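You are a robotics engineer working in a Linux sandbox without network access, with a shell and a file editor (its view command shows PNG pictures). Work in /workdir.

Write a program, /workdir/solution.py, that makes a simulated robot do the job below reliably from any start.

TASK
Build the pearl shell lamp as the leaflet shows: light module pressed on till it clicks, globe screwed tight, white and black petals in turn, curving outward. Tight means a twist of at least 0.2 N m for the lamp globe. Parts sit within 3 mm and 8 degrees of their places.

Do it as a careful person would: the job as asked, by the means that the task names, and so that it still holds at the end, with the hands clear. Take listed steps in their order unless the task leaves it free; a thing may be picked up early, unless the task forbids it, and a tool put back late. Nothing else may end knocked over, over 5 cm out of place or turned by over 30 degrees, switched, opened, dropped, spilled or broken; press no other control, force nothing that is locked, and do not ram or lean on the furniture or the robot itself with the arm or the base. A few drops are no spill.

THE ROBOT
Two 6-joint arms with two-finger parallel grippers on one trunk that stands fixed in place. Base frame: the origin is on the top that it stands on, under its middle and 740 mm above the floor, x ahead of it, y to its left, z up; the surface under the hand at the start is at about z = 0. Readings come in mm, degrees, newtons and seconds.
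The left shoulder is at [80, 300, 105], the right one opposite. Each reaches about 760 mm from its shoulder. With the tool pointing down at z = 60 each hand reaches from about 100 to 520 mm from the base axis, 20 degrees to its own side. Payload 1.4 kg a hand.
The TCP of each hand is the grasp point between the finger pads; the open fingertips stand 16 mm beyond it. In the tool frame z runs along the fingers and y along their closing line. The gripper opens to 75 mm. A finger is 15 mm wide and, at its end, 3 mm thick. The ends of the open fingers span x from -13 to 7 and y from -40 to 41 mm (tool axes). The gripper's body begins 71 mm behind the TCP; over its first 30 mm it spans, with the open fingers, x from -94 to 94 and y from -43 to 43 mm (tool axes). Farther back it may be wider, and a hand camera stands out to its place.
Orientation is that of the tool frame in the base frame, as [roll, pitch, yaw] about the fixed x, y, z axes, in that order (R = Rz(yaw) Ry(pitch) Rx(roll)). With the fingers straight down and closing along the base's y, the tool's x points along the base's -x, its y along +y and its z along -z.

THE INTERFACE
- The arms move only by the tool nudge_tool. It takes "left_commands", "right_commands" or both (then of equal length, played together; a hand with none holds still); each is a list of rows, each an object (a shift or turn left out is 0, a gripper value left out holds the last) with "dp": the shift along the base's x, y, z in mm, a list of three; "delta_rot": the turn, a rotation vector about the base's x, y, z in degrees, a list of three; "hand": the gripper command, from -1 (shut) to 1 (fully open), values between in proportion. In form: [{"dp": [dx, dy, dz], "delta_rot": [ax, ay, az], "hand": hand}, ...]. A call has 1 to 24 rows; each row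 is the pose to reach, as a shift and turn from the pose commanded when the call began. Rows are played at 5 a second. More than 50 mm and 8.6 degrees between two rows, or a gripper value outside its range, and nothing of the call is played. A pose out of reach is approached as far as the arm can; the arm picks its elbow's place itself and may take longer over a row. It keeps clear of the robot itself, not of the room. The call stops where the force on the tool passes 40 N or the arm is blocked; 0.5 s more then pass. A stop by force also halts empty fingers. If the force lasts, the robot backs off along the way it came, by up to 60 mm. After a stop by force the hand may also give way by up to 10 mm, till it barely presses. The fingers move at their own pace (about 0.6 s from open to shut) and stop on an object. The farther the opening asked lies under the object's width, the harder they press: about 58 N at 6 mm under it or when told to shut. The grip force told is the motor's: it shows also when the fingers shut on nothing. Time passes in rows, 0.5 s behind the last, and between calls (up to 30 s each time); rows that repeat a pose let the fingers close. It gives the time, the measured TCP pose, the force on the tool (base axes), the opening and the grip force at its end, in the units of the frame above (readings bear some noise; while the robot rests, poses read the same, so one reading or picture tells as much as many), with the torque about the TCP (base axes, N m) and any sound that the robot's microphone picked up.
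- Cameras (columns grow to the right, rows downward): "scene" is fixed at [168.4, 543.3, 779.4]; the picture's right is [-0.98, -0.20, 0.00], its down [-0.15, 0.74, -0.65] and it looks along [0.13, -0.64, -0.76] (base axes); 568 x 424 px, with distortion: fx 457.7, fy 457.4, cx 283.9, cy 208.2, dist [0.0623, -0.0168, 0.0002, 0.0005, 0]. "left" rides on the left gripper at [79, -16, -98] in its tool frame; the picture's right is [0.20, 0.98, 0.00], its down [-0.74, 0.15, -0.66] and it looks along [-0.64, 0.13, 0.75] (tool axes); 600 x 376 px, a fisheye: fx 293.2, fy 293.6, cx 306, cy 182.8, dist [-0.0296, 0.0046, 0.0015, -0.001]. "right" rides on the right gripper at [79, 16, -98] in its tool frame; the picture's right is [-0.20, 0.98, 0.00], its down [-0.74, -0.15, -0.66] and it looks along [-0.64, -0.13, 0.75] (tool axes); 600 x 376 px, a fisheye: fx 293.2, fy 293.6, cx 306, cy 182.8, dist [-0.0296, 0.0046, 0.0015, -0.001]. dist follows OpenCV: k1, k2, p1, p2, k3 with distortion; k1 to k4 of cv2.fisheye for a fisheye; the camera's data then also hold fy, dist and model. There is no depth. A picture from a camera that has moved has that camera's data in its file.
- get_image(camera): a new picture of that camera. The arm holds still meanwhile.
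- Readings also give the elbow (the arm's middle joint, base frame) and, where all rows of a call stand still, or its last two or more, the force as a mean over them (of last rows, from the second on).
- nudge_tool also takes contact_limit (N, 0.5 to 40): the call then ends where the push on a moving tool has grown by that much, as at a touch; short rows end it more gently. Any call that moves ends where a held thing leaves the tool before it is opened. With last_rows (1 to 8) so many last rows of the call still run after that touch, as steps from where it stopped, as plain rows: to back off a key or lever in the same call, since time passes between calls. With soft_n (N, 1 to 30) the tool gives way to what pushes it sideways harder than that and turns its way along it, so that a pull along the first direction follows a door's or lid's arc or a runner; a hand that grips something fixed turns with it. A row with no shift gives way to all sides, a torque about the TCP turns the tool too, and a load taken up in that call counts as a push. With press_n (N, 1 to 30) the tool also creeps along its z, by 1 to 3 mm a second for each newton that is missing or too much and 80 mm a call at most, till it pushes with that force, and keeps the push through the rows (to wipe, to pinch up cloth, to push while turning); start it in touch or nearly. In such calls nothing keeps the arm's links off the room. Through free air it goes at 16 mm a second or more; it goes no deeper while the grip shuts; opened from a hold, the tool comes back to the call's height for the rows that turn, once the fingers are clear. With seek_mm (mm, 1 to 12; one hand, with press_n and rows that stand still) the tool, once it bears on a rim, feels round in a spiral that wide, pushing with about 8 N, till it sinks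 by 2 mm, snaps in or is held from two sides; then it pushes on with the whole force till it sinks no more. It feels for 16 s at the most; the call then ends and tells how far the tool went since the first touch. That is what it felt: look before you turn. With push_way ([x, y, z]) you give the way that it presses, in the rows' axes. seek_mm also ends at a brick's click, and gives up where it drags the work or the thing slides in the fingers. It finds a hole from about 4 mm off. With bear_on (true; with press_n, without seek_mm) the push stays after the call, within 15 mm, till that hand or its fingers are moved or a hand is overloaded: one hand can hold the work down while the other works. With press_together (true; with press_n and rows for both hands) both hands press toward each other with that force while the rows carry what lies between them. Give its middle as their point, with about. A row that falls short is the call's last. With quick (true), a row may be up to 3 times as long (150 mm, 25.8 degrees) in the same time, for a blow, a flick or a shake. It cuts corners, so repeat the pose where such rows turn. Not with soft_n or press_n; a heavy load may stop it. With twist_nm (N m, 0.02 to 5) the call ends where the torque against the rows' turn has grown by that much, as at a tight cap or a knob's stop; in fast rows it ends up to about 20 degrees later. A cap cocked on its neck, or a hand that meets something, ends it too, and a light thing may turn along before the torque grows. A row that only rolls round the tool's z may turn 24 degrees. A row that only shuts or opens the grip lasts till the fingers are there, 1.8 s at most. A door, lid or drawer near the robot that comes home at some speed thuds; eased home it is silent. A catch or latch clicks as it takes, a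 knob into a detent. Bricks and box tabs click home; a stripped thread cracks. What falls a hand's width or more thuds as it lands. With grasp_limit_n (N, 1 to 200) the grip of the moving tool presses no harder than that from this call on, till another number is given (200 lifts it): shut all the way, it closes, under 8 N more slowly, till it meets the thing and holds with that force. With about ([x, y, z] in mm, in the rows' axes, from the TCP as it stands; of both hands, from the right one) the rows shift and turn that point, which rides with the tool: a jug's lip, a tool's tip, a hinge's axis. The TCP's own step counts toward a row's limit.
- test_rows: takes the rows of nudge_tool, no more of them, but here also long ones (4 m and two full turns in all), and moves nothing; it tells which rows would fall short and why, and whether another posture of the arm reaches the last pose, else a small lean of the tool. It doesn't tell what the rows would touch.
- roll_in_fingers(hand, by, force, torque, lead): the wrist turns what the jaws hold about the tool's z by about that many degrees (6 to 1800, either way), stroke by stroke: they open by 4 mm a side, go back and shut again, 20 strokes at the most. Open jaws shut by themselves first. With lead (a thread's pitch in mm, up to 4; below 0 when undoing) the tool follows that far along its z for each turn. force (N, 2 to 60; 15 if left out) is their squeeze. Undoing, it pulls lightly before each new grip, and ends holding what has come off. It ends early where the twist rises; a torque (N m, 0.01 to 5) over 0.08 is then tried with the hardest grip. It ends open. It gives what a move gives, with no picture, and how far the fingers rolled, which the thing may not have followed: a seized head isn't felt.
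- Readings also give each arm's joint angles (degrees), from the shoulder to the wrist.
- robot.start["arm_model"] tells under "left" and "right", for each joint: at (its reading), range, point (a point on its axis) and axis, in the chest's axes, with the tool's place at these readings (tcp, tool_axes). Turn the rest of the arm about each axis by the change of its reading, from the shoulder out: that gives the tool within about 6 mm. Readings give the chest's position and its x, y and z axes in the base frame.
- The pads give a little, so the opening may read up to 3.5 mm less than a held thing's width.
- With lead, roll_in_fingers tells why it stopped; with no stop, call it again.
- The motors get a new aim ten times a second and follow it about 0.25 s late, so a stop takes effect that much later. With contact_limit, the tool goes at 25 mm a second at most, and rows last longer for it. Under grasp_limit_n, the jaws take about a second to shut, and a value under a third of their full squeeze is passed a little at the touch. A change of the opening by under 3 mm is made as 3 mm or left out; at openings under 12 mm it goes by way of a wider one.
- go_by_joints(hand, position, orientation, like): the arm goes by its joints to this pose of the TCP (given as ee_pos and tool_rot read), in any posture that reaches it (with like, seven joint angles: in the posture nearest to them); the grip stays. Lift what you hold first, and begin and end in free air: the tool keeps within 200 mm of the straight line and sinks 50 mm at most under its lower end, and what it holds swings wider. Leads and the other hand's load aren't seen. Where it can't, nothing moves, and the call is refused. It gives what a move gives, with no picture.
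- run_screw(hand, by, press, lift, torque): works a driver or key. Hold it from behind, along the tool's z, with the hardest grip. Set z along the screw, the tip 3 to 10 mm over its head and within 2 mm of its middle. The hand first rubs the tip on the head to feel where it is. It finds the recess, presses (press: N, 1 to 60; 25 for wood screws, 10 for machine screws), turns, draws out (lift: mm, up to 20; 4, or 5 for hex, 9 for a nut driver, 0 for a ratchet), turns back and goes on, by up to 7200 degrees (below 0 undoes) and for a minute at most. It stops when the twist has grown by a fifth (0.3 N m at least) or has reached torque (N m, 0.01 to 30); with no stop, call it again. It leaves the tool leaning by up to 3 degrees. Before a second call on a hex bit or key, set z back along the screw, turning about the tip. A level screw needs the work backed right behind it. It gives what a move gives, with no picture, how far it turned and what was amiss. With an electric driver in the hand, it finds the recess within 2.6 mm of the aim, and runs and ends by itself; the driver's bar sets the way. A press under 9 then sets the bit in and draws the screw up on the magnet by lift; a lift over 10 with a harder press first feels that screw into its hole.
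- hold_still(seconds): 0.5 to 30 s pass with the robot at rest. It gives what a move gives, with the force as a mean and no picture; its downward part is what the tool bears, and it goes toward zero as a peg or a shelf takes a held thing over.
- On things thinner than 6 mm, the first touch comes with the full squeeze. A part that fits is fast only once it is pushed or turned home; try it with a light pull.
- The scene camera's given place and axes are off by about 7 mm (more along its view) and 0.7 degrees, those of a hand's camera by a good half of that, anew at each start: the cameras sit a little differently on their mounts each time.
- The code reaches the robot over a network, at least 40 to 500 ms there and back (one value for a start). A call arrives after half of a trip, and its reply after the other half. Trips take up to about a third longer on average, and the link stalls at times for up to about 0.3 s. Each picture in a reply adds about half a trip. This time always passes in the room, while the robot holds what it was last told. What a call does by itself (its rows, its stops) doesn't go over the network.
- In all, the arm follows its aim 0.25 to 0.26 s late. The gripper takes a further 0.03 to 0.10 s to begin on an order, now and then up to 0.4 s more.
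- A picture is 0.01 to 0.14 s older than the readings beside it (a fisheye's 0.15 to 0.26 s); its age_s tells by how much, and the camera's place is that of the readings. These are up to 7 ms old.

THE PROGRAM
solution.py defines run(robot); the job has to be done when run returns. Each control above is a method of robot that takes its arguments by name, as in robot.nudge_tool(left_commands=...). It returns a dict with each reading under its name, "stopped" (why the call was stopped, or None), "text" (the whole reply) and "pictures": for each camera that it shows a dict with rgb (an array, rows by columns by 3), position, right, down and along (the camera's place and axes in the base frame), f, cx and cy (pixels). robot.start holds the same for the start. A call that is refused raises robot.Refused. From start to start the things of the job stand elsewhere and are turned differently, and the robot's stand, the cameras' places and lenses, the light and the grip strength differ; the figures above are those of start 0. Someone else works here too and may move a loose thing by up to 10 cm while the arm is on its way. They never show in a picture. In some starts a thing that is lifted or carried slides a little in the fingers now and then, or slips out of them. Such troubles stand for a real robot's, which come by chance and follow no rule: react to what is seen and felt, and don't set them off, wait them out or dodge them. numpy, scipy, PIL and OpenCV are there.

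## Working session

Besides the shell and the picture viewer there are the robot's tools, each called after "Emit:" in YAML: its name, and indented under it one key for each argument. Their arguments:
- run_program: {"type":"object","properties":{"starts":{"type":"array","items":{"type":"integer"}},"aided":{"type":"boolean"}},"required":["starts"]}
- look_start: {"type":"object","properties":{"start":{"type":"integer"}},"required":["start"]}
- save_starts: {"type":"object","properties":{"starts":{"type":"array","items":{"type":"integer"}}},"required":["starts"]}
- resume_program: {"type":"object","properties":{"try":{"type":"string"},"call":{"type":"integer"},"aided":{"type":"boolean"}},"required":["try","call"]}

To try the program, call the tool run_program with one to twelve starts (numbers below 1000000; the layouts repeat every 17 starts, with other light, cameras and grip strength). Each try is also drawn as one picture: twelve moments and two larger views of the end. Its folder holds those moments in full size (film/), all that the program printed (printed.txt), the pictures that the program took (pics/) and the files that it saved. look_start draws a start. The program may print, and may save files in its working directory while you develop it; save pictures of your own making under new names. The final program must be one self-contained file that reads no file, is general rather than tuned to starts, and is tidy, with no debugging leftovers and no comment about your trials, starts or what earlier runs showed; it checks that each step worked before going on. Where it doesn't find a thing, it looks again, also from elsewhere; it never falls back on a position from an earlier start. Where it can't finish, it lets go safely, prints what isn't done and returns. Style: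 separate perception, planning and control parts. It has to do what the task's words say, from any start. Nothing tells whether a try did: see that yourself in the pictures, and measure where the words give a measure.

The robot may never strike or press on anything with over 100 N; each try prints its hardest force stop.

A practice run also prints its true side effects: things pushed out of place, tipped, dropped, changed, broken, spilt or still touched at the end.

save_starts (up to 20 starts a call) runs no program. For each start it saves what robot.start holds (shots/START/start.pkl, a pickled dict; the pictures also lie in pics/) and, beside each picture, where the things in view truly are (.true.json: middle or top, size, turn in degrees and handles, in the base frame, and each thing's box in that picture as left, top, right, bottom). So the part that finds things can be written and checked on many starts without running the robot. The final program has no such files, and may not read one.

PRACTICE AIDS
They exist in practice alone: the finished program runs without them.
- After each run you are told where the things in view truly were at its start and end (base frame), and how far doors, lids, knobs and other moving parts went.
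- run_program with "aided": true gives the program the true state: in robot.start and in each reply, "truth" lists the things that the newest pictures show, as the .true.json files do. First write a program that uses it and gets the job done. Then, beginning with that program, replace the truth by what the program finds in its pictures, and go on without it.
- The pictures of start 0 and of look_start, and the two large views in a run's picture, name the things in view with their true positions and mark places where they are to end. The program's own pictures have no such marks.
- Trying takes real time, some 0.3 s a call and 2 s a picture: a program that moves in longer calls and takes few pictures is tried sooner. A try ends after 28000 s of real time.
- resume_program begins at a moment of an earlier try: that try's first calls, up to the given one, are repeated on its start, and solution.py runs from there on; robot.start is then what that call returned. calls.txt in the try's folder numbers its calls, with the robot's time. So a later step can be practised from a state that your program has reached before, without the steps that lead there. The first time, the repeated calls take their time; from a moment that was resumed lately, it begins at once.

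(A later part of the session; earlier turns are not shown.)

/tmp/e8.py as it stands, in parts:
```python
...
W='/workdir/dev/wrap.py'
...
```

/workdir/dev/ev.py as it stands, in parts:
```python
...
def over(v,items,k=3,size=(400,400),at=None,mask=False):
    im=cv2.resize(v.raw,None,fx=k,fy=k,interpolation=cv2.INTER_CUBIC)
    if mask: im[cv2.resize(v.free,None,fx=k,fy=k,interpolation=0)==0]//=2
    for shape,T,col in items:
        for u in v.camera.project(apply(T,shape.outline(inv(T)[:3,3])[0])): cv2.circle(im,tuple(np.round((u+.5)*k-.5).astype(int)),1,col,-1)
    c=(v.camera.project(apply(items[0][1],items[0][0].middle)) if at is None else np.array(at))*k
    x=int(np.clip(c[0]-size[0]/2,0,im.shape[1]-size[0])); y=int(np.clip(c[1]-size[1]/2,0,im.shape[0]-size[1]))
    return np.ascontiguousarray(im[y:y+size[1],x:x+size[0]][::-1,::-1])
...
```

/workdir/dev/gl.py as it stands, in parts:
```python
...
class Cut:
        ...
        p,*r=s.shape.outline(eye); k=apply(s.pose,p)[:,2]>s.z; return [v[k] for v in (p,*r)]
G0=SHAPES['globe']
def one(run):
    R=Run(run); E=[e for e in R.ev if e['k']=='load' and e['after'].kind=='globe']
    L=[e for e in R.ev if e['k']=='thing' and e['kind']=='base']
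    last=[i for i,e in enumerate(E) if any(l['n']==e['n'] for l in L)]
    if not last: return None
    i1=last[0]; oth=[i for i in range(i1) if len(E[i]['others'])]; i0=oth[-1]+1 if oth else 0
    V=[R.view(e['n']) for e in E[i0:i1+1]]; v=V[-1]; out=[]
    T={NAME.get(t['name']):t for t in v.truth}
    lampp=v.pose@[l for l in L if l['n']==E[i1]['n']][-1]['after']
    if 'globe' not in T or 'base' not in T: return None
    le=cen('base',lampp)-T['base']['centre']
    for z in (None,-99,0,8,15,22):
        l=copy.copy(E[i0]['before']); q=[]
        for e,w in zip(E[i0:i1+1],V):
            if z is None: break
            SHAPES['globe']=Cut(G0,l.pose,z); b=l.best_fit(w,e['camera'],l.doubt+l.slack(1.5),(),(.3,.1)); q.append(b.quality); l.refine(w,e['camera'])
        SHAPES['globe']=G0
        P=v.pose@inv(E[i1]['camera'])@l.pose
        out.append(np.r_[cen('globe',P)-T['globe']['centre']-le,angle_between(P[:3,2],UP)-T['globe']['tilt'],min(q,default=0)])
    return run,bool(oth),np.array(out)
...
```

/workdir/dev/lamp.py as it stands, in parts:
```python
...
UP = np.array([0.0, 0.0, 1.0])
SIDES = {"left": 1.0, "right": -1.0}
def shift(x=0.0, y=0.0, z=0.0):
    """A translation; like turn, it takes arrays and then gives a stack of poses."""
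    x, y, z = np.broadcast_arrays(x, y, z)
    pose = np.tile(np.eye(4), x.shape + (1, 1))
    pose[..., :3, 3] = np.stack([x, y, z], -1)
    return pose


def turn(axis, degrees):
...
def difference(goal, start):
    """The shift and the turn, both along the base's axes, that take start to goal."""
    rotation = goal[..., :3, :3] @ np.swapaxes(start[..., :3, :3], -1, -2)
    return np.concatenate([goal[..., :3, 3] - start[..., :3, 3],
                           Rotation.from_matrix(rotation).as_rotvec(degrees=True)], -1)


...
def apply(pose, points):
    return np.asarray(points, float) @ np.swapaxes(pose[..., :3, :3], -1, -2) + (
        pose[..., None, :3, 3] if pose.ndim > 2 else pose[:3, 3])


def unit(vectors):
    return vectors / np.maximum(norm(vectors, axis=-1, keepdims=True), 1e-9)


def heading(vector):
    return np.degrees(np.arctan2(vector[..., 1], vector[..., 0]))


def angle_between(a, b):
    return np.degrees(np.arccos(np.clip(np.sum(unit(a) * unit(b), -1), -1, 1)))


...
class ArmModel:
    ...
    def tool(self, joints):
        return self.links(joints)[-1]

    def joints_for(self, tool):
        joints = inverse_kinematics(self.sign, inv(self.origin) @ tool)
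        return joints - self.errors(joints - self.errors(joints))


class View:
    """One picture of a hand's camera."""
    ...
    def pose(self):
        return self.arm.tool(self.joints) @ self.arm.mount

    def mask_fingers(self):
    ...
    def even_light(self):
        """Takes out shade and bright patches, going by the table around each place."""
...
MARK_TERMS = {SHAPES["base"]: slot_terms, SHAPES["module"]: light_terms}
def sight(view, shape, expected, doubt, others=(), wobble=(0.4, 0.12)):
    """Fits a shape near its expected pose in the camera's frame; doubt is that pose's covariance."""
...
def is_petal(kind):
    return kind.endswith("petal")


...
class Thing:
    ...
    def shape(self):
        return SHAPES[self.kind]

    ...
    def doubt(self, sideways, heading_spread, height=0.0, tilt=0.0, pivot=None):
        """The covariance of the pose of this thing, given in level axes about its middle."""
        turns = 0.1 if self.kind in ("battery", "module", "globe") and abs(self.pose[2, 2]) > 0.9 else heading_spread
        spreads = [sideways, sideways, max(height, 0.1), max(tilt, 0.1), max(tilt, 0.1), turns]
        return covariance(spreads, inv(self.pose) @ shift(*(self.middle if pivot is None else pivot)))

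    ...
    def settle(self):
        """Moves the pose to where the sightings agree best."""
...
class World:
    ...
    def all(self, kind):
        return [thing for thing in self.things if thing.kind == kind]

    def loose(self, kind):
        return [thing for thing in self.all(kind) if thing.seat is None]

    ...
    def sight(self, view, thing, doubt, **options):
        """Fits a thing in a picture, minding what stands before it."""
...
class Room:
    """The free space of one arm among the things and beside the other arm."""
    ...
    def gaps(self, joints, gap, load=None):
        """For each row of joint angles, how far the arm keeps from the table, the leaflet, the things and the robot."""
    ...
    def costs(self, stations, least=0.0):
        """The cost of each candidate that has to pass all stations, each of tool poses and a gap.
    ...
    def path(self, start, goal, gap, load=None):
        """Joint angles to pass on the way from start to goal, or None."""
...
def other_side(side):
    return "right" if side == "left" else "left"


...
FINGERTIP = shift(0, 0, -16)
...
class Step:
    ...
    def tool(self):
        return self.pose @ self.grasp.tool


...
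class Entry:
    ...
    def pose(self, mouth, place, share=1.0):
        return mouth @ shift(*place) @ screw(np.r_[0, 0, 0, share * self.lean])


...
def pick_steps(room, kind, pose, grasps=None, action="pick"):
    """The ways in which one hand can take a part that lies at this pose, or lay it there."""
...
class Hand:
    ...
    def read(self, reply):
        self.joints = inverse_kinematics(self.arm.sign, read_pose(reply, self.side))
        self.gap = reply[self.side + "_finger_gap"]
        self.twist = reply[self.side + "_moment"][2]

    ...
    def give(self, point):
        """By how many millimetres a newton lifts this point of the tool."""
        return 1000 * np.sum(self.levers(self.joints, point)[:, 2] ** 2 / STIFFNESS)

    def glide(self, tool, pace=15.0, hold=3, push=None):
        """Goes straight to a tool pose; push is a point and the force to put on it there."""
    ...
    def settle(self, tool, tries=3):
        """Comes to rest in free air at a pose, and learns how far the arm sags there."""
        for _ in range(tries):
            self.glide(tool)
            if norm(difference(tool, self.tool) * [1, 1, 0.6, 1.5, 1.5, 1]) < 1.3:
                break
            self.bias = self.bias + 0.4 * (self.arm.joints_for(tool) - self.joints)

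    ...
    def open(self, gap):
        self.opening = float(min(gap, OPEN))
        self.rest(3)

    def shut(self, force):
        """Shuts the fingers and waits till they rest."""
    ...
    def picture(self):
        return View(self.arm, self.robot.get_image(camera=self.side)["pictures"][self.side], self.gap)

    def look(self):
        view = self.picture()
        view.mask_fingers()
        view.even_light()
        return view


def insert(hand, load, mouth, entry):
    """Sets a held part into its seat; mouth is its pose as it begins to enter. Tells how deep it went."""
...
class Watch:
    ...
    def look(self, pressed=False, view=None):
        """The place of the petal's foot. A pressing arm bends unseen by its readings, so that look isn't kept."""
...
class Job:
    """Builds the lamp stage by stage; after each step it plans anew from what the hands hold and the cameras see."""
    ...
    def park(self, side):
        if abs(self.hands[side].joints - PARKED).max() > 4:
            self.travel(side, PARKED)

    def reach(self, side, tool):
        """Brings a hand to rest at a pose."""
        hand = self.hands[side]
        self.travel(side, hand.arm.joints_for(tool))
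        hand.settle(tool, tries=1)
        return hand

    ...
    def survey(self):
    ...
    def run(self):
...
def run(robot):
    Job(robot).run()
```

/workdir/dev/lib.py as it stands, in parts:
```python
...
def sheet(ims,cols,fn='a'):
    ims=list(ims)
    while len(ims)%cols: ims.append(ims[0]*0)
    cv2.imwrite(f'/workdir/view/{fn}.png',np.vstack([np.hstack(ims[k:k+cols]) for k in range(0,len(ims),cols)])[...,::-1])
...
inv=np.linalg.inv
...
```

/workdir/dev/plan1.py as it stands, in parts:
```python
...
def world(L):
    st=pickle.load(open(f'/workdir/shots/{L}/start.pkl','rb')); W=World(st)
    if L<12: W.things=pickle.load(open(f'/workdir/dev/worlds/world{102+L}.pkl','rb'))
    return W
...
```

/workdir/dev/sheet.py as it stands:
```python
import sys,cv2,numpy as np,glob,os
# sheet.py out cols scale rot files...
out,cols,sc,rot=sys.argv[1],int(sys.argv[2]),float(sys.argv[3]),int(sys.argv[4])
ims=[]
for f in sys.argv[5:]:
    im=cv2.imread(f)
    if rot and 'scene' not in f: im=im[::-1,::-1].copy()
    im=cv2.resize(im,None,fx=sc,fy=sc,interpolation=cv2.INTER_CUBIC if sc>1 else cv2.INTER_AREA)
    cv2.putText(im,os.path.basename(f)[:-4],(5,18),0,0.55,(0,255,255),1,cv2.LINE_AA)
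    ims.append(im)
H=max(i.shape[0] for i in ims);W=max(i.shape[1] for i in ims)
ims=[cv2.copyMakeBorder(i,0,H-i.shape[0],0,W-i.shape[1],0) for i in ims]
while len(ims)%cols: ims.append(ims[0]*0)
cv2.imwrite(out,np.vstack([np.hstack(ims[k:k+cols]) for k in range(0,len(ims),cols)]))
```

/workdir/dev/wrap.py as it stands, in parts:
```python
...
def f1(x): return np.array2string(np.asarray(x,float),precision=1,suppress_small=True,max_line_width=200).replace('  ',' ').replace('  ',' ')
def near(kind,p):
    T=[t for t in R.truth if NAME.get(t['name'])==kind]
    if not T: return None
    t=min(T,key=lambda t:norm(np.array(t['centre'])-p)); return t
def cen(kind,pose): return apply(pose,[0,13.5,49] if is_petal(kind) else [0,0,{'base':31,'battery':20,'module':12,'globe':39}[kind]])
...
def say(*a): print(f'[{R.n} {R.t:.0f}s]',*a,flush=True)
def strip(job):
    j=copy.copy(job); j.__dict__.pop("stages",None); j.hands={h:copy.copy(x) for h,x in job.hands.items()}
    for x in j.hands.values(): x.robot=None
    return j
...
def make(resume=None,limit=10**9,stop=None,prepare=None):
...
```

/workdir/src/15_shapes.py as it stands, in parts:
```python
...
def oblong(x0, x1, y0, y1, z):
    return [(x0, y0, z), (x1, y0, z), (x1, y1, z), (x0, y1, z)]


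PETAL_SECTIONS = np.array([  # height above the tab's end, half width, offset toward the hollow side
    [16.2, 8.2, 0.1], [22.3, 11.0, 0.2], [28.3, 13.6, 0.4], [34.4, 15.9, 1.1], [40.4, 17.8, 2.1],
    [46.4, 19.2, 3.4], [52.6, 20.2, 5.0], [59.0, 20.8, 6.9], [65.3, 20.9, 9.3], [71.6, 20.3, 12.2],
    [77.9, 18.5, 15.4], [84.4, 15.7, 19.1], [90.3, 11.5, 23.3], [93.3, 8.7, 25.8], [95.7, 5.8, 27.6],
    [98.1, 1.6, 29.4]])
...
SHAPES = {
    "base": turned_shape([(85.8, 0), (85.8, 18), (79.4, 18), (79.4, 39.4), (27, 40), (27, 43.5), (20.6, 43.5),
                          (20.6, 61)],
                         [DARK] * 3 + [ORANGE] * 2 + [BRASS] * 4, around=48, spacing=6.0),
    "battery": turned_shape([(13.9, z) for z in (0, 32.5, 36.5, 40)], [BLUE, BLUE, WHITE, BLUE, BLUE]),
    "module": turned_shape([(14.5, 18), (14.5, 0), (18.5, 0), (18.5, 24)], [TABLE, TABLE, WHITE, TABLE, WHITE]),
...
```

```bash
cd /workdir && P=runs/057_start302/pics; python3 dev/sheet.py view/b.png 2 1 1 $P/422_left.png $P/425_left.png $P/436_left.png $P/439_left.png $P/448_left.png $P/451_left.png $P/457_left.png $P/459_left.png; grep -n "insert" runs/056_start232/out.txt | head -5 | cut -c1-420;  awk '/PICK battery/{f=1} f&&/PICK module/{exit} f{print}' runs/056_start232/out.txt | grep -v insert| sed 's/truth \[[^]]*\]//; s/  */ /g' | cut -c1-190
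```

```text
9:[72 157s]   insert 5.2 [-2.3 0.4 5.6] [-2.8 0.1 0.4] [-2.4 0.1 -0.8] [-2.1 -0.3 -0.8] [-1.8 -0.6 -0.7] [-0.6 -0.6 -1.1] [-0.8 -1. -0.8] [ 1. -0.6 -1. ] [ 1.1 -0.5 -0.7] [ 1.9 -0.4 -0.8] [ 2.2 -0.4 -0.8] [ 2.3 -0.1 -0.9] [ 0.7 -0. -3.8] [-0.1 0.4 -4.9] [ 0.1 0.5 -5.2] [ 0.1 0.1 -5.2] [1.3, -1.0, 21.6]
14:[91 194s]   insert 4.5 [-3.6 0.6 7.6] [-4.2 -0. 7.3] [-2.3 0.2 7. ] [-1.9 0.6 0.1] [-1. 0.2 -0.8] [-0.7 0.3 -0.6] [ 0.4 0.5 -0.4] [ 0.8 0.5 -0.4] [ 1.2 0.8 -0.3] [15.3 1.6 -0.6] [14.7 2.2 -3. ] [17.7 2.1 -4.1] [18.4 2.4 -4.5] [4.5, 2.9, 20.5]
19:[111 232s]   insert 4.9 [-2. -0.3 5.3] [-2.7 0.4 0.1] [-2.2 -0.2 -1.5] [-1.9 0. -1.6] [-1.1 0.1 -1.5] [ 0.2 -0.4 -1.7] [ 0.4 0.3 -1.6] [ 2.1 0.1 -1.7] [ 2.3 0.3 -1.6] [ 2.6 -0.3 -1.6] [ 2.8 -0.2 -1.5] [ 3.1 -0.2 -1.5] [ 1.9 -0.8 -4.1] [ 1.5 0.2 -4.9] [3.0, -2.5, 14.8]
24:[126 264s]   insert 24. [-2.3 0.2 6.8] [-2.8 -0.4 -0.1] [-3.1 -0.7 -2.1] [-1.2 -0.8 -3.8] [-1. -1. -5.2] [-2.2 -1.2 -9. ] [ -2.3 -1.4 -14.6] [ -1.9 -1.5 -20. ] [ -2.2 -1.4 -24. ] [-1.1, 2.3, 0.5]
34:[158 328s]   insert 16.6 [-3.1 -0.2 6.7] [-2.9 -0.4 0.4] [-2. -0.9 -0.3] [-1.4 -1.4 -0.2] [-0.6 -1.3 0. ] [ 2.6 -0.5 -0.7] [ 3.8 -0.6 -2.1] [ 3.7 -0.6 -3.4] [ 1.8 -0.5 -6.8] [ 0.8 -1.2 -11.9] [ 0.4 -1. -15.7] [ 0.9 -1.1 -16.4] [ 1. -1.2 -16.6] [-1.8, -0.7, 12.8]
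[42 76s] PICK battery left cost 2.7 w 27.0 open 46 gc 0.0 at [287.1 532.5 20. ] down 0.
[47 106s] take tilt 0 err [-0.4 0.5 -0.5] dtilt 1.2
[50 113s] gap 27.0 slip [0.3 0. 1. 0. 0. 0. ]
[52 116s] load own True 1 seen 0.67 q 0.94 step [-0.1 -0. 0.1 0.1 -1.2 0. ] sd [0.5 0.2 0.5 0.2 0.3 0.3] tilt 0 err [ 0.9 -0.3 -1.5] dtilt 0.4
[52 116s] FIT left cost 1.4 [191.3 104. 40.2] down 1.3
[56 124s] load own True 1 seen 0.63 q 0.90 step [-3. -0.7 -1.1 -0.9 3.4 0. ] sd [0.6 0.4 0.8 0.4 0.4 0.7] tilt 11 err [ 4.9 -3.3 -0.3] dtilt 4.0
[56 124s] lamp True slots 4 seen 0.62 m 0.83 tilt 0 err [ 2.2 -0.5 2. ] dtilt 0.9
Trying again: the battery has not gone in well.
[74 160s] FIT left cost 1.4 [191.9 103.1 40. ] down 2.3
[78 167s] load own True 1 seen 0.63 q 0.79 step [ 0.2 -0.2 -0.1 -0.2 -0.4 0. ] sd [0.5 0.3 0.6 0.3 0.4 0.7] tilt 9 err [ 6. 3.3 -0.2] dtilt 2.5
[78 167s] lamp True slots 4 seen 0.64 m 0.85 tilt 0 err [3.1 0.7 1.8] dtilt 0.4
Trying again: the battery has not gone in well.
[93 198s] FIT left cost 1.5 [193. 104.5 40. ] down 2.
[97 204s] load own True 1 seen 0.65 q 0.83 step [-3.7 -0.3 -0.1 -0.5 5.6 0.1] sd [0.6 0.4 0.7 0.4 0.4 0.9] tilt 13 err [ 7.4 0.3 -0.7] dtilt 4.6
[97 204s] lamp True slots 3 seen 0.64 m 0.81 tilt 0 err [ 2.6 -0.1 1.8] dtilt 0.5
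Trying again: the battery has not gone in well.
[113 236s] FIT left cost 1.6 [192.3 103.8 40. ] down 7.5
[117 244s] load own True 1 seen 0.68 q 0.83 step [ 4.2 0.1 -1.8 0. -4.2 -0.1] sd [0.6 0.4 0.7 0.4 0.4 1.1] tilt 6 err [ 0.9 -1.4 -0.4] dtilt 1.9
[117 244s] lamp True slots 4 seen 0.66 m 0.84 tilt 0 err [1.3 0.1 2.1] dtilt 0.8
[130 271s] lamp True slots 4 seen 0.74 m 0.76 tilt 0 err [-0.7 0.4 2. ] dtilt 1.0
[130 271s] fitted battery [ 0.8 0.2 1.3 -0.9 1.5 -0. ] seen 0.69 m 0.59 tilt 0 err [ 0.9 -0.1 0. ] dtilt 0.0
```

View /workdir/view/b.png

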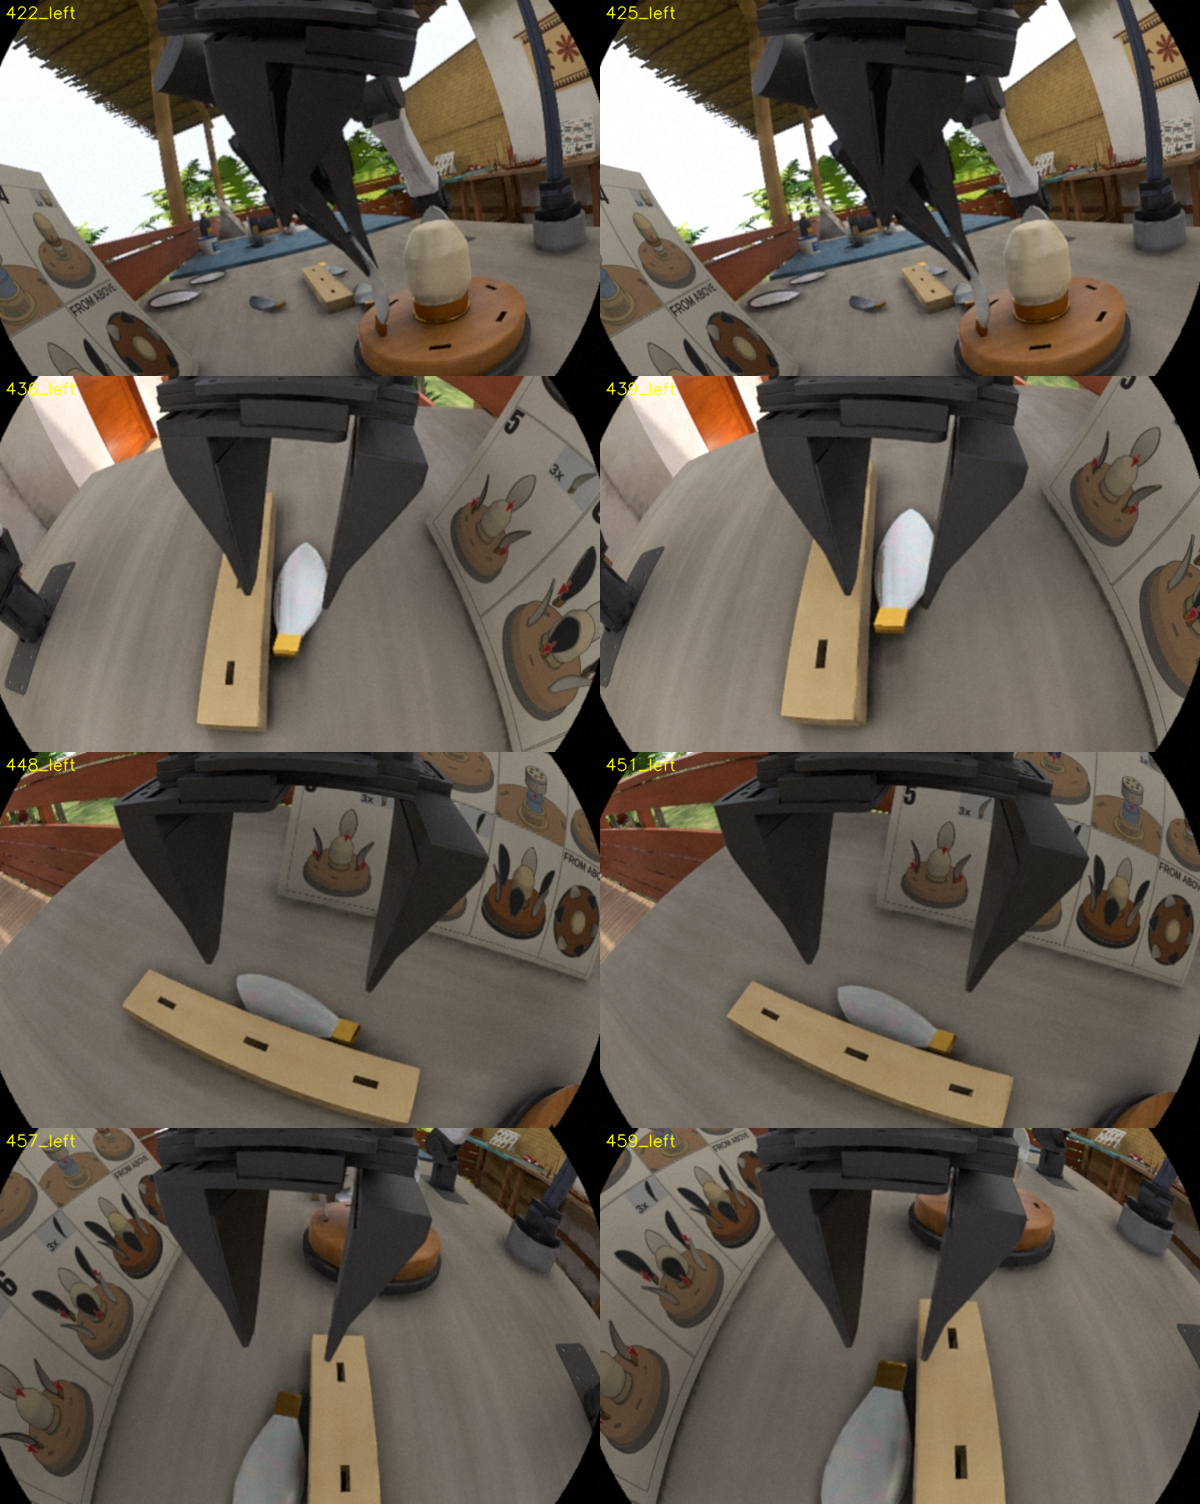

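```bash
cd /workdir/dev && export OMP_NUM_THREADS=1 OPENBLAS_NUM_THREADS=1 && sed -i "s/G0=SHAPES\['globe'\]/K=sys.argv[1]; G0=SHAPES[K]/; s/'globe'/K/g" gl.py && python3 - <<'E'
s=open('gl.py').read()
s=s.replace("SHAPES[K]=Cut(G0,l.pose,z);","C=SHAPES[K]=Cut(G0,l.pose,z); MARK_TERMS.update({C:MARK_TERMS[G0]} if G0 in MARK_TERMS else {});")
s=s.replace("(None,-99,0,8,15,22)","(None,-99,0,8,15)")
s=s.replace("np.r_[cen(K,P)-T[K]['centre']-le,","np.r_[cen(K,P)-T[K]['centre']-le,")
open('gl.py','w').write(s)
E
python3 gl.py battery 2>&1 | tail -42; python3 gl.py module 2>&1 | tail -42
```

```text
numpy/_core/_methods.py:144: RuntimeWarning: invalid value encountered in scalar divide
  ret = ret.dtype.type(ret / rcount)
155 0 2 -1 0 1 q0 | 1 0 -1 1 q94 | 1 0 -1 1 q94 | 1 -1 0 2 q96 | 1 -1 0 2 q97
159 0 4 -1 -1 1 q0 | 3 -1 -1 1 q87 | 3 -1 -2 1 q85 | 3 -1 -2 1 q77 | 3 -1 -1 0 q79
161 0 1 0 -1 1 q0 | 1 -0 -1 1 q60 | 1 -0 -1 1 q54 | 1 -0 -0 1 q66 | 1 -0 -1 2 q100
165 0 3 -3 -4 2 q0 | 2 -1 -2 1 q79 | 2 -1 -3 1 q74 | 2 -1 -3 1 q79 | 2 -2 -4 1 q84
166 0 2 1 -2 3 q0 | 1 -0 -2 1 q99 | 1 -0 -2 1 q99 | 1 0 -1 2 q98 | 1 0 -1 4 q100
167 0 4 1 -4 -1 q0 | 3 1 -3 0 q95 | 3 1 -3 0 q95 | 4 1 -3 -1 q90 | 4 1 -3 -1 q89
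168 0 2 1 -2 2 q0 | 1 0 -1 2 q74 | 1 0 -1 2 q68 | 1 0 -1 2 q75 | 1 0 -1 3 q100
169 0 2 2 -1 1 q0 | 2 1 -1 -0 q92 | 2 1 -1 -0 q92 | 2 1 -1 1 q87 | 2 2 -1 1 q81
204 0 3 2 3 0 q0 | 2 1 1 1 q94 | 3 1 1 1 q92 | 3 1 1 0 q92 | 3 1 1 -1 q100
206 0 1 -1 -0 1 q0 | 1 0 -1 1 q96 | 1 0 -1 1 q96 | 1 -1 0 2 q100 | 1 -0 0 2 q100
211 0 1 0 -2 -1 q0 | 1 1 -1 1 q97 | 1 1 -1 1 q97 | 1 0 -1 -2 q93 | 1 0 -1 -2 q93
212 0 1 1 -2 2 q0 | 0 -0 -1 1 q65 | 1 -0 -0 1 q58 | 1 -0 -0 1 q73 | 1 0 -1 3 q100
214 0 1 0 -1 2 q0 | 1 -1 -1 2 q95 | 1 -1 -1 2 q95 | 1 0 0 3 q95 | 1 0 0 3 q87
215 0 1 0 -3 2 q0 | 2 -0 -2 1 q90 | 2 -0 -2 1 q90 | 2 -0 -2 2 q84 | 2 -0 -2 3 q81
218 0 3 1 -3 0 q0 | 3 2 -2 1 q91 | 3 2 -2 1 q91 | 3 2 -2 -1 q93 | 3 2 -2 -1 q93
220 0 -4 -8 3 21 q0 | -2 -3 2 -8 q65 | -2 -3 1 -8 q65 | -2 -2 11 -7 q69 | -3 -3 3 -9 q100
222 0 4 -2 -2 1 q0 | 4 -1 -1 2 q98 | 4 -2 -1 1 q98 | 5 -2 -2 1 q91 | 5 -2 -1 1 q96
224 0 3 -2 -3 0 q0 | 3 -1 -2 1 q93 | 3 -1 -2 1 q94 | 3 -2 -2 1 q82 | 3 -1 -2 -0 q92
225 0 2 -0 -4 -1 q0 | 2 -1 -3 0 q98 | 2 -1 -3 0 q98 | 2 -1 -2 -2 q96 | 2 -1 -2 -2 q96
226 0 5 -3 -2 0 q0 | 3 -1 -2 1 q98 | 3 -1 -2 1 q96 | 4 -2 -3 1 q91 | 4 -2 -2 0 q92
227 0 4 -4 -0 0 q0 | 3 -2 -2 1 q87 | 3 -2 -2 1 q84 | 3 -2 -2 1 q83 | 3 -2 -1 0 q89
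230 0 4 -1 -2 -1 q0 | 3 -1 -2 0 q93 | 3 -1 -2 0 q89 | 3 -1 -2 -0 q85 | 3 -1 -1 -1 q93
232 0 1 -1 -2 2 q0 | 3 -3 -2 4 q94 | 3 -3 -2 4 q94 | 2 -1 0 6 q95 | 2 -1 1 4 q94
233 0 3 -3 -5 2 q0 | 2 -2 -3 0 q75 | 3 -2 -4 0 q68 | 3 -3 -5 1 q70 | 3 -3 -5 2 q85
234 0 2 1 0 3 q0 | 1 0 -1 1 q97 | 1 0 -1 1 q97 | 2 1 0 3 q100 | 2 1 0 3 q100
236 0 1 -0 -1 1 q0 | 0 -0 -1 1 q63 | 0 -0 -1 2 q51 | 0 -0 -1 2 q65 | 0 -0 -1 2 q94
0 26
[[2.77 2.12 2.35 4.3  0.  ]
 [2.18 1.24 1.73 2.13 0.88]
 [2.29 1.33 1.87 2.04 0.86]
 [2.38 1.23 2.86 2.39 0.86]
 [2.36 1.26 1.89 2.79 0.93]]
[[ 2.08 -0.67 -1.57  1.72  0.  ]
 [ 1.8  -0.47 -1.34  0.79  0.87]
 [ 1.86 -0.51 -1.48  0.73  0.85]
 [ 1.95 -0.45 -0.82  0.78  0.86]
 [ 1.87 -0.42 -1.07  0.82  0.93]]
1 0
nan
nan
/workdir/dev/gl.py:34: RuntimeWarning: Mean of empty slice.
  X=np.array([x for r,oo,x in A if oo==o]); print(o,len(X)); print(np.sqrt((X**2).mean(0))); print(X.mean(0))
numpy/_core/_methods.py:144: RuntimeWarning: invalid value encountered in scalar divide
  ret = ret.dtype.type(ret / rcount)
155 0 -0 1 2 0 q0 | -0 1 2 1 q100 | -0 1 2 1 q100 | -0 1 2 0 q0 | -0 1 2 0 q0
159 0 1 -1 2 3 q0 | 2 0 3 2 q100 | 2 0 3 2 q100 | 1 -1 2 3 q0 | 1 -1 2 3 q0
161 0 1 -1 0 -0 q0 | 1 -1 1 0 q100 | 1 -1 0 -0 q0 | 1 -1 0 -0 q0 | 1 -1 0 -0 q0
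165 0 2 -1 -1 -0 q0 | 1 -1 0 -0 q60 | 1 -1 0 -0 q60 | 2 -1 -1 -0 q0 | 2 -1 -1 -0 q0
168 0 -0 2 -1 0 q0 | 0 1 -0 -0 q60 | 0 1 -0 -1 q60 | -0 2 -1 0 q0 | -0 2 -1 0 q0
169 0 2 -0 1 -1 q0 | 1 -0 1 -1 q100 | 2 -0 1 -1 q0 | 2 -0 1 -1 q0 | 2 -0 1 -1 q0
206 0 -1 1 1 1 q0 | 0 0 2 1 q100 | -1 1 1 1 q0 | -1 1 1 1 q0 | -1 1 1 1 q0
211 0 -0 -0 -1 -0 q0 | -0 -1 1 0 q100 | -0 -0 -1 -0 q0 | -0 -0 -1 -0 q0 | -0 -0 -1 -0 q0
212 0 1 1 0 -0 q0 | 1 1 1 0 q100 | 1 1 0 -0 q0 | 1 1 0 -0 q0 | 1 1 0 -0 q0
214 0 1 -0 -1 -0 q0 | 1 0 1 -1 q100 | 1 -0 -1 -0 q0 | 1 -0 -1 -0 q0 | 1 -0 -1 -0 q0
215 0 -1 -1 2 2 q0 | -0 -1 1 1 q100 | -1 -1 2 2 q0 | -1 -1 2 2 q0 | -1 -1 2 2 q0
218 0 2 1 0 0 q0 | 2 1 1 -0 q100 | 2 1 0 0 q0 | 2 1 0 0 q0 | 2 1 0 0 q0
220 0 0 1 1 1 q0 | 1 0 1 1 q100 | 0 1 1 1 q0 | 0 1 1 1 q0 | 0 1 1 1 q0
222 0 1 -2 0 -1 q0 | -0 -3 1 -2 q80 | -0 -3 1 -2 q80 | 1 -2 0 -1 q0 | 1 -2 0 -1 q0
224 0 -0 -2 1 -0 q0 | -0 -2 1 -0 q6 | -0 -2 1 -0 q9 | -0 -2 1 -0 q0 | -0 -2 1 -0 q0
225 0 0 -1 14 2 q0 | 0 -0 2 0 q80 | 0 -0 2 0 q80 | 0 -1 14 2 q0 | 0 -1 14 2 q0
226 0 1 2 1 -0 q0 | 0 2 1 -1 q60 | 0 2 1 -1 q60 | 1 2 1 -0 q0 | 1 2 1 -0 q0
227 0 2 1 0 -1 q0 | 2 1 1 0 q100 | 2 1 1 0 q100 | 2 1 0 -1 q0 | 2 1 0 -1 q0
230 0 -2 2 -0 -0 q0 | -1 1 1 -0 q20 | -1 1 1 -0 q20 | -2 2 -0 -0 q0 | -2 2 -0 -0 q0
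232 0 2 1 2 -1 q0 | 2 1 2 -1 q100 | 2 1 2 -1 q0 | 2 1 2 -1 q0 | 2 1 2 -1 q0
233 0 1 -1 1 -1 q0 | 0 -1 1 -1 q60 | 1 -1 1 -1 q60 | 1 -1 1 -1 q0 | 1 -1 1 -1 q0
234 0 1 1 -0 -0 q0 | 1 1 1 -0 q60 | 1 1 1 -0 q60 | 1 1 -0 -0 q0 | 1 1 -0 -0 q0
236 0 5 0 2 -0 q0 | 2 -0 2 1 q100 | 5 0 2 -0 q0 | 5 0 2 -0 q0 | 5 0 2 -0 q0
0 23
[[1.51 1.1  3.18 0.98 0.  ]
 [1.04 1.11 1.4  0.81 0.86]
 [1.45 1.17 1.31 0.86 0.52]
 [1.51 1.1  3.18 0.98 0.  ]
 [1.51 1.1  3.18 0.98 0.  ]]
[[ 0.74  0.15  1.1   0.11  0.  ]
 [ 0.62  0.1   1.22 -0.02  0.82]
 [ 0.7   0.14  0.85 -0.07  0.34]
 [ 0.74  0.15  1.1   0.11  0.  ]
 [ 0.74  0.15  1.1   0.11  0.  ]]
1 0
nan
nan
```

```bash
cd /workdir && cat runs/05[256]_*/out.txt | grep -o "Trying again: .*" | sed 's/left\|right/X/g; s/white\|black/C/g; s/row [0-9]*/row/g' | cut -c15-110 | sort | uniq -c | sort -rn | head -30; grep -h -A6 "PICK white" runs/056_start234/out.txt | grep -A5 "40[0-9].*30[0-9]\|40[0-9].*31[0-9]" | head -8 | cut -c1-200; grep -h "PICK .* petal" runs/05[256]_*/out.txt | awk '{print $9,$11}' | sort | uniq -c
```

```text
     44 the module is nowhere to be seen.
     26 the X arm stopped: out of reach, approached as far as the arm can: row (row: the arm would meet 
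     24 no way to take the C petal.
     24 no way on for the C petal.
     23 the C petal has not gone in well.
     16 the C petal is nowhere to be seen.
     14 the X arm stopped: stopped in row (X hand): the held thing X the tool; the commanded pose is now
     10 the X hand has missed the C petal.
      7 the lamp had to be looked for.
      4 the globe has not gone in well.
      4 the C petal has swung in the fingers.
      3 the battery has not gone in well.
      3 dropped.
      2 the X arm stopped: stopped in row (X hand): the arm was blocked (upper arm on something outside)
      1 the X arm can't reach its goal.
[364 657s]   take truth [402.0, 309.0, 10.0] tilt 108 err [-0.8 1.5 -2. ] dtilt 1.2
Trying again: the left hand has missed the white petal.
[369 668s] PICK white petal left cost 39.9 w 15.0 open 25.0 gc 3.2 at [401.2 310.6 8.4] down 22.5
[374 675s]   take truth [402.0, 309.0, 10.0] tilt 108 err [-1.4 -0.5 -1.3] dtilt 1.4
[377 680s]   gap 15.4 slip [-0.2 2.9 0.3 12. -0.3 0. ]
[379 682s]   load own True 1 seen 0.59 q 0.97 step [-1.4 -4.1 0.1 -3.1 1.6 -4.2] sd [0.5 0.9 0.6 0.6 0.4 1.1] truth [402.0, 309.0, 53.0] tilt 108 err [ 0.5 -3.3 -2.7] dtilt -1.6
[379 682s] PASS cost 8.7 [ 378.3 -107.9 132.5]
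[383 692s]   load own True 1 seen 0.59 q 0.98 step [ 0.5 0.4 0.1 0.9 -0.6 -1.3] sd [0.4 0.7 0.4 0.5 0.3 0.9] truth [346.0, -137.0, 165.0] tilt 74 err [ 1.9 -0.6 -4.3] dtilt -3.2
    183 w open
```

```bash
cd /workdir && for d in runs/05[256]_*; do grep -h -A4 "PICK .* petal" $d/out.txt | awk -v d=${d: -3} '/PICK/{if(p)print d,p,r; p=$4" "$6" c"$8" w"$10" o"$12" gc"$14" "$16$17$18$19" "$NF; r="?"} /missed/{r="MISS"} / gap /{if(r=="?")r="ok"} END{print d,p,r}'; done | awk '{split($4,a,"c"); if (a[2]>22 || $NF!="ok") print}' | head -50; grep -h "PICK .* petal" runs/05[256]_*/out.txt | awk '{print $10,$12}' | sort | uniq -c
```

```text
155 white left c27.2 w41.5 o60.5 gc4.9 [419.8132.715.9]down 12.2 ok
159 black right c10.8 w15.0 o34.0 gc0.7 [342.-266.415.9] 14.8 ?
159 black right c23.2 w15.0 o34.0 gc0.2 [351.3-268.613.7] 5.6 ok
159 black right c28.6 w28.0 o38.0 gc5.5 [297.4-278.811.4] 31. ok
161 white left c22.6 w15.0 o25.0 gc0.7 [327.2390.211.5]down 18.7 ok
161 white left c18.4 w15.0 o34.0 gc2.4 [362.1472.19.9]down 38.8 ?
166  
167  
168 white right c10.8 w15.0 o34.0 gc1.5 [245.4134.615.8]down 3.8 ?
169 white left c23.4 w15.0 o34.0 gc0.6 [186.8432.411.8]down 19.1 ok
169 black right c10.7 w15.0 o34.0 gc1.5 [504.7-540.420.2] 35.4 ?
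204  
211 black left c17.1 w28.0 o47.0 gc4.8 [322.9-118.410.4] 31.2 MISS
212 white left c22.6 w15.0 o25.0 gc0.7 [328.2389.611.4]down 18.8 ok
212 white left c18.3 w15.0 o34.0 gc2.4 [363.2472.19.6]down 38.6 ?
212 white left c18.3 w15.0 o34.0 gc2.4 [363.2472.19.6]down 38.6 ?
214 white right c25.8 w15.0 o25.0 gc5.7 [127.-188.811.9] 29.5 ?
214 white right c30.7 w41.5 o60.5 gc6.3 [125.8-187.913.9] 13.9 ?
214 white left c30.4 w41.5 o60.5 gc6.0 [127.7-186.914.1] 29.2 ok
214 black right c22.2 w15.0 o34.0 gc0.2 [248.6-630.310.9] 3.5 ok
214 black right c13.9 w15.0 o34.0 gc2.1 [485.8-547.611.1] 19. MISS
215 black right c9.7 w15.0 o34.0 gc0.5 [348.-453.515.4] 35.4 ?
218 black right c35.8 w41.5 o51.5 gc7.7 [415.8-479.410.9] 3.2 ok
220 white left c26.1 w28.0 o47.0 gc3.6 [459.3202.70.6]down 1.9 MISS
220 white left c27.0 w28.0 o47.0 gc4.5 [459.4184.50.] 13.7 MISS
220 white left c27.5 w28.0 o47.0 gc5.1 [462.167.60.1]down 13.8 MISS
220 white left c27.9 w41.5 o60.5 gc4.9 [464.9149.30.2]down 25.7 ok
220 black right c23.1 w41.5 o51.5 gc7.5 [355.526.115.5]down 13.7 ok
224 black right c10.4 w15.0 o34.0 gc0.2 [95.5-98.611.8] 4.3 ?
226 white right c8.1 w15.0 o34.0 gc0.4 [109.7116.611.6]down 18.9 ?
226 white right c9.3 w15.0 o34.0 gc1.4 [102.3116.512.6]down 20.8 ?
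227 black right c22.7 w15.0 o34.0 gc0.8 [316.5-447.511.2] 5.4 ok
227 black right c32.7 w28.0 o38.0 gc9.4 [297.9-278.211.2] 30.5 ok
227 black right c26.5 w15.0 o34.0 gc2.9 [292.-287.210.5] 46.9 ok
227 black left c10.4 w15.0 o34.0 gc0.8 [243.81.611.2]down 4. ?
230 white left c36.6 w28.0 o47.0 gc10.3 [411.1558.411.2]down 14.3 MISS
230 white left c33.2 w15.0 o25.0 gc7.8 [406.4561.69.8]down 42.6 ?
234 white left c9.1 w15.0 o34.0 gc0.0 [420.8448.511.2]down 17.5 ?
234 white left c30.8 w15.0 o34.0 gc2.6 [399.6307.710.9]down 6.5 MISS
234 white left c39.9 w15.0 o25.0 gc3.2 [401.2310.68.4]down 22.5 ok
234 black left c13.0 w15.0 o34.0 gc1.6 [462.3-215.110.8] 41.2 ?
236 white right c10.9 w15.0 o34.0 gc1.5 [245.9135.715.8]down 3.1 ?
236 black left c14.4 w15.0 o34.0 gc2.5 [188.9-247.211.2] 47.5 ?
      8 15.0 25.0
    159 15.0 34.0
      2 28.0 38.0
      6 28.0 47.0
      2 41.5 51.5
      6 41.5 60.5
```

Emit:
save_starts:
  starts: [302,309]

```text
shots/302: start.pkl, pics/000_scene.true.json, pics/000_right.true.json, pics/000_left.true.json
shots/309: start.pkl, pics/000_scene.true.json, pics/000_right.true.json, pics/000_left.true.json
```

```bash
cd /workdir/dev && export OMP_NUM_THREADS=1 OPENBLAS_NUM_THREADS=1 && cat > rp.py <<'E'
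"""rp.py: rebuilds the survey of a self-contained run from its pics (needs save_starts of that start). job,pic=load('057_start302')"""
from ev import *
def load(run):
    d=f'/workdir/runs/{run}'; n=run.split('start')[1]; start=pickle.load(open(f'/workdir/shots/{n}/start.pkl','rb'))
    F=sorted((int(os.path.basename(f).split('_')[0]),f) for f in glob.glob(d+'/pics/*.png') if not os.path.basename(f).startswith('000'))
    def raw(f):
        p=json.load(open(f[:-4]+'.json')); p['rgb']=cv2.imread(f)[...,::-1].copy(); return p
    class Fake:
        Refused=ValueError; k=0
        def get_image(s,camera): s.k+=1; return {'pictures':{camera:raw(F[s.k-1][1])}}
        def nudge_tool(s,**k): return {**start,'stopped':None,'text':''}
    R=Fake(); R.start=start; c=f'{d}/job.pkl'
    if os.path.exists(c): job=pickle.load(open(c,'rb'))
    else: job=Job(R); job.survey(); pickle.dump(strip(job),open(c,'wb'))
    def pic(k,gap=75):
        f=dict(F)[k]; p=raw(f); v=View(job.world.arms['left' if 'left' in f else 'right'],p,gap); v.raw=p['rgb']; v.mask_fingers(); v.even_light(); return v
    return job,pic
E
cat > /tmp/a.py <<'E'
from rp import *
job,pic=load('057_start302'); W=job.world
for t in W.things: print(t.kind,f1(t.middle),'%.1f'%heading(t.pose[:,0]),'ev %.1f'%t.evidence)
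P=min(W.loose('white petal'),key=lambda t:norm(t.middle-[402,309,10])); K=min(W.all('rack'),key=lambda t:norm(t.middle-P.middle))
room=Room(W,'left',W.things); S=sorted(pick_steps(room,'white petal',P.pose),key=lambda s:s.cost)
for s in S[:8]: print('%.1f'%s.cost,s.grasp.width,s.grasp.opening,'gc %.1f'%s.grasp.cost,f1(s.tool[:3,3]),f1(s.tool[:3,2]*10),f1(s.tool[:3,1]*10),f1(room.gaps(room.arm.joints_for(s.tool)[None],s.grasp.opening)))
print('tab',f1(apply(P.pose,oblong(-7.7,7.7,0,0,0)[:2]+oblong(-7.7,7.7,0,0,15)[:2])),'rack',f1(apply(K.pose,oblong(-110,110,-20,20,18))))
ims=[]
for k in (436,439,457,459,468,471):
    v=pic(k,34); c=inv(v.pose); s=W.sight(v,P,P.doubt(4,4,1.5,2)); r=W.sight(v,K,K.doubt(3,1.5,1.5,1))
    print(k,'petal',s.good,f1(difference(v.pose@s.pose,P.pose)),'rack',r.good,'%.2f %.2f'%(r.seen,r.match),f1(difference(v.pose@r.pose,K.pose)))
    ims.append(over(v,[(P.shape,s.pose,(255,0,0)),(K.shape,c@K.pose,(0,255,0)),(K.shape,r.pose,(0,0,255))],2,(400,400)))
lib.sheet(ims,3)
E
rm -f ../view/a.png; PYTHONPATH=. python3 /tmp/a.py
```

```text
Traceback (most recent call last):
  File "/tmp/a.py", line 1, in <module>
    from rp import *
  File "/workdir/dev/rp.py", line 2, in <module>
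    from ev import *
  File "/workdir/dev/ev.py", line 1, in <module>
    from wrap import *
  File "/workdir/dev/wrap.py", line 4, in <module>
    import lamp
  File "/workdir/dev/lamp.py", line 14, in <module>
    import cv2
ModuleNotFoundError: No module named 'cv2'
```

View /workdir/view/a.png

```text
The path /workdir/view/a.png does not exist. Please provide a valid path.
```

```bash
cd /workdir/dev && printf '#!/bin/bash\nexport OMP_NUM_THREADS=1 OPENBLAS_NUM_THREADS=1 PYTHONPATH=/workdir/dev:$PYTHONPATH\ncd /workdir/dev; exec python3 "$@"\n' > py && chmod +x py && ./py /tmp/a.py
```

```text
base [305.8 51.7 30.5] 174.7 ev 5.6
rack [ 362.6 -223.8 9. ] 90.5 ev 6.6
rack [359.9 318.4 8.9] 90.0 ev 5.3
globe [126.9 89.2 29.3] 57.5 ev 3.9
battery [284.5 213.2 20. ] 162.1 ev 3.1
module [ 200.6 -143. 12. ] 59.2 ev 5.9
white petal [221.6 379.2 11.9] -22.3 ev 3.5
white petal [421. 448.8 11.3] -48.4 ev 3.6
white petal [400.1 307.9 10.9] 171.4 ev 3.4
black petal [ 462.7 -215.5 10.6] 29.6 ev 6.9
black petal [ 318.2 -130.5 10.7] -11.4 ev 5.3
black petal [ 320.8 -316.3 11.6] -163.2 ev 3.3
19.7 15.0 34.0 gc 2.2 [395.8 264.4 22.7] [-1.9 -0.2 -9.8] [-9.6 2.1 1.8] [[ 6.3 30. 0.1 30. 30. 30. 30. ]]
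tab [[400. 256.4 13.2]
 [384.8 258.7 13. ]
 [402.2 270.5 8.5]
 [387. 272.8 8.3]] rack [[379.8 208.4 18. ]
 [379.9 428.4 17.8]
 [339.9 428.4 17.8]
 [339.8 208.4 18. ]]
436 petal True [-0.4 1.2 0.7 -0.8 0.6 -0.1] rack True 0.79 0.91 [-2.9 2.1 -0.3 -0. 0.2 0.4]
439 petal True [-0.1 0.4 0.6 -0.9 0.6 -0.2] rack True 0.75 0.89 [-2.4 1.2 -0.4 -0.3 0.1 0.5]
457 petal True [ 1.2 2.8 -1.4 0. 0.1 0.2] rack True 0.52 1.00 [-0.3 0.4 -0.4 0.3 0.3 0. ]
459 petal True [ 1.7 1.6 -2.4 0.4 0.4 0.2] rack True 0.51 0.95 [ 0.1 0.5 -1.6 -0.4 -0. -0.1]
468 petal True [-0.2 3.5 -0.1 -1.2 0.9 -0.3] rack True 0.94 1.00 [-1.1 2.9 -1.1 -0.4 0.3 0.2]
471 petal True [ 0. 3.4 -0.1 -0.7 0.8 -0.1] rack True 0.98 1.00 [-1. 2.9 -0.8 -0.4 0.2 0.2]
```

View /workdir/view/a.png

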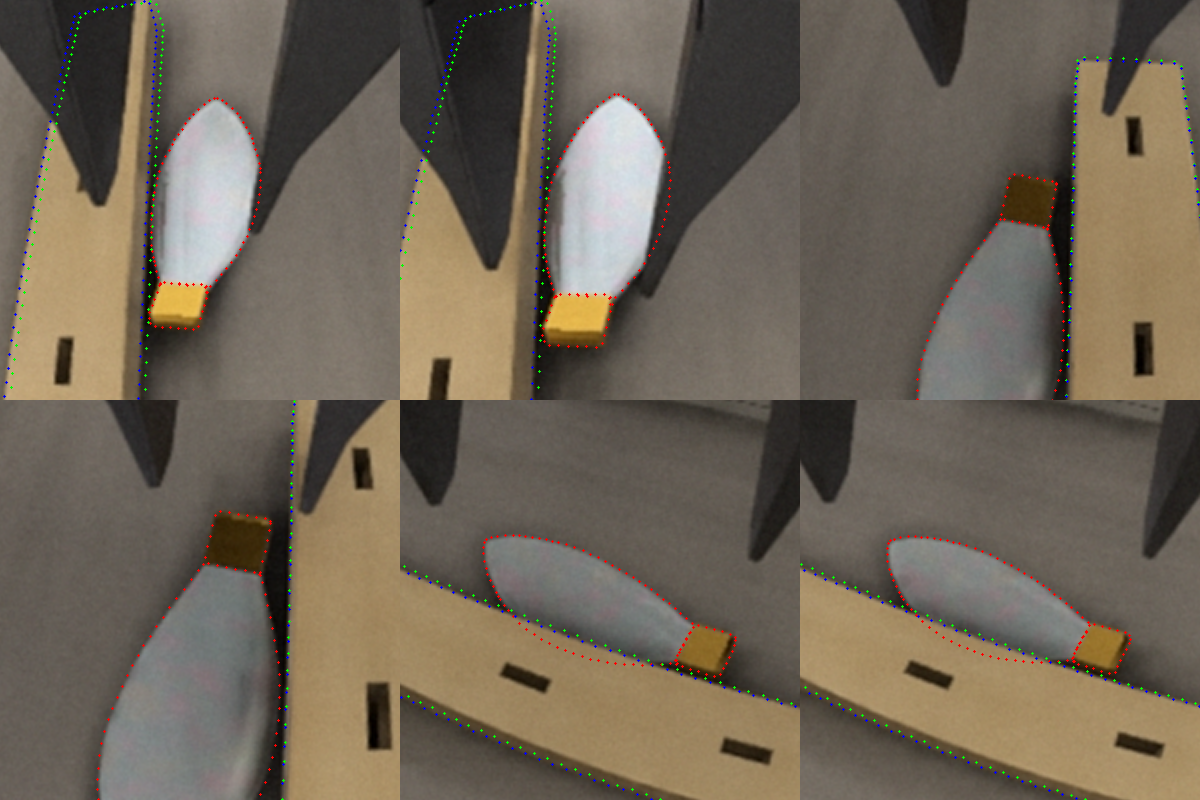

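```bash
cd /workdir && cat > dev/x58.py <<'E'
"""press-drag and push experiments on lying petals"""
from wrap import *
import wrap
def best_tool(job,tip,goal):
    out=[]
    for side in SIDES:
        room=Room(job.world,side,[t for t in job.world.things if norm(t.middle-tip)>30 or not is_petal(t.kind)])
        T=(turn('z',np.arange(0,360,15.))[:,None]@turn('x',180)@turn('y',np.array([0,20,-20,35,-35.]))).reshape(-1,4,4)
        c=room.costs([(shift(*(p+2*UP))@T@FINGERTIP@shift(z=-b),0) for p in(tip,goal) for b in (0,65)])+4*(1+T[:,2,2])
        out.append((c.min(),side,T[c.argmin()]))
    return min(out,key=lambda o:o[0])
def exp(job):
    job.survey(); W=job.world; P=sorted([t for t in W.things if is_petal(t.kind)],key=lambda t:norm(t.middle-[400,300,0]))[:4]
    for k,t in enumerate(P):
      try:
        others=cKDTree(np.concatenate([apply(o.pose,o.shape.skin) for o in W.things if o is not t]))
        pts=apply(t.pose,[(0,y,z) for z,h,y in PETAL_SECTIONS[3:10]]); up=t.pose[2,1]>0
        tip=pts[pts[:,2].argmin() if up else pts[:,2].argmax()]+1.7*UP
        d=max((s*unit(t.pose[:3,0]*[1,1,0]) for s in(1,-1)),key=lambda d:others.query(apply(t.pose,t.shape.points)+30*d)[0].min())
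        c,side,T=best_tool(job,tip,tip+30*d); h=job.hands[side]
        if c==np.inf: continue
        job.park(other_side(side)); h.opening=0.; tool=lambda p:shift(*p)@T@FINGERTIP
        job.reach(side,tool(tip)@shift(z=-50)); v=h.look(); s=W.sight(v,t,t.doubt(4,4,1.5,2))
        if s.good: tip=apply(v.pose@s.pose@inv(t.pose),tip)
        a=near(t.kind,t.middle); h.shut(200); h.settle(tool(tip+6*UP)); F=(2,4,7,3)[k]
        h.glide(tool(tip-1*UP),3); h.glide(tool(tip-F*h.give(tip)*UP),3); z0=(h.tool@inv(FINGERTIP))[:3,3]-tip; f=wrap.R.last[side+'_ft_force']
        h.glide(tool(tip+35*d-F*h.give(tip)*UP),3); z1=(h.tool@inv(FINGERTIP))[:3,3]-tip
        h.glide(shift(z=12)@h.tool,4); h.glide(h.tool@shift(z=-50)); h.picture(); b=near(t.kind,t.middle+20*d)
        say('DRAG',t.kind[0],'up' if up else 'down','F',F,'tilt %.0f'%angle_between(T[:3,2],-UP),'z %.1f'%z0[2],f,'tip went %.0f'%(z1@d),'petal went %.0f'%((np.array(b['centre'])-a['centre'])@d),a['centre'],b['centre'],a.get('yaw',a.get('turn')),b.get('yaw',b.get('turn')))
        t.pose=shift(*(np.array(b['centre'])-a['centre']))@t.pose
      except Trouble as e: say('TR',e)
    raise SystemExit
E
cat > solution.py <<'E'
import sys,os; sys.path.insert(0,'/workdir/dev'); import wrap,x58
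run=wrap.make(prepare=x58.exp)
E
```

```text
(no output)
```

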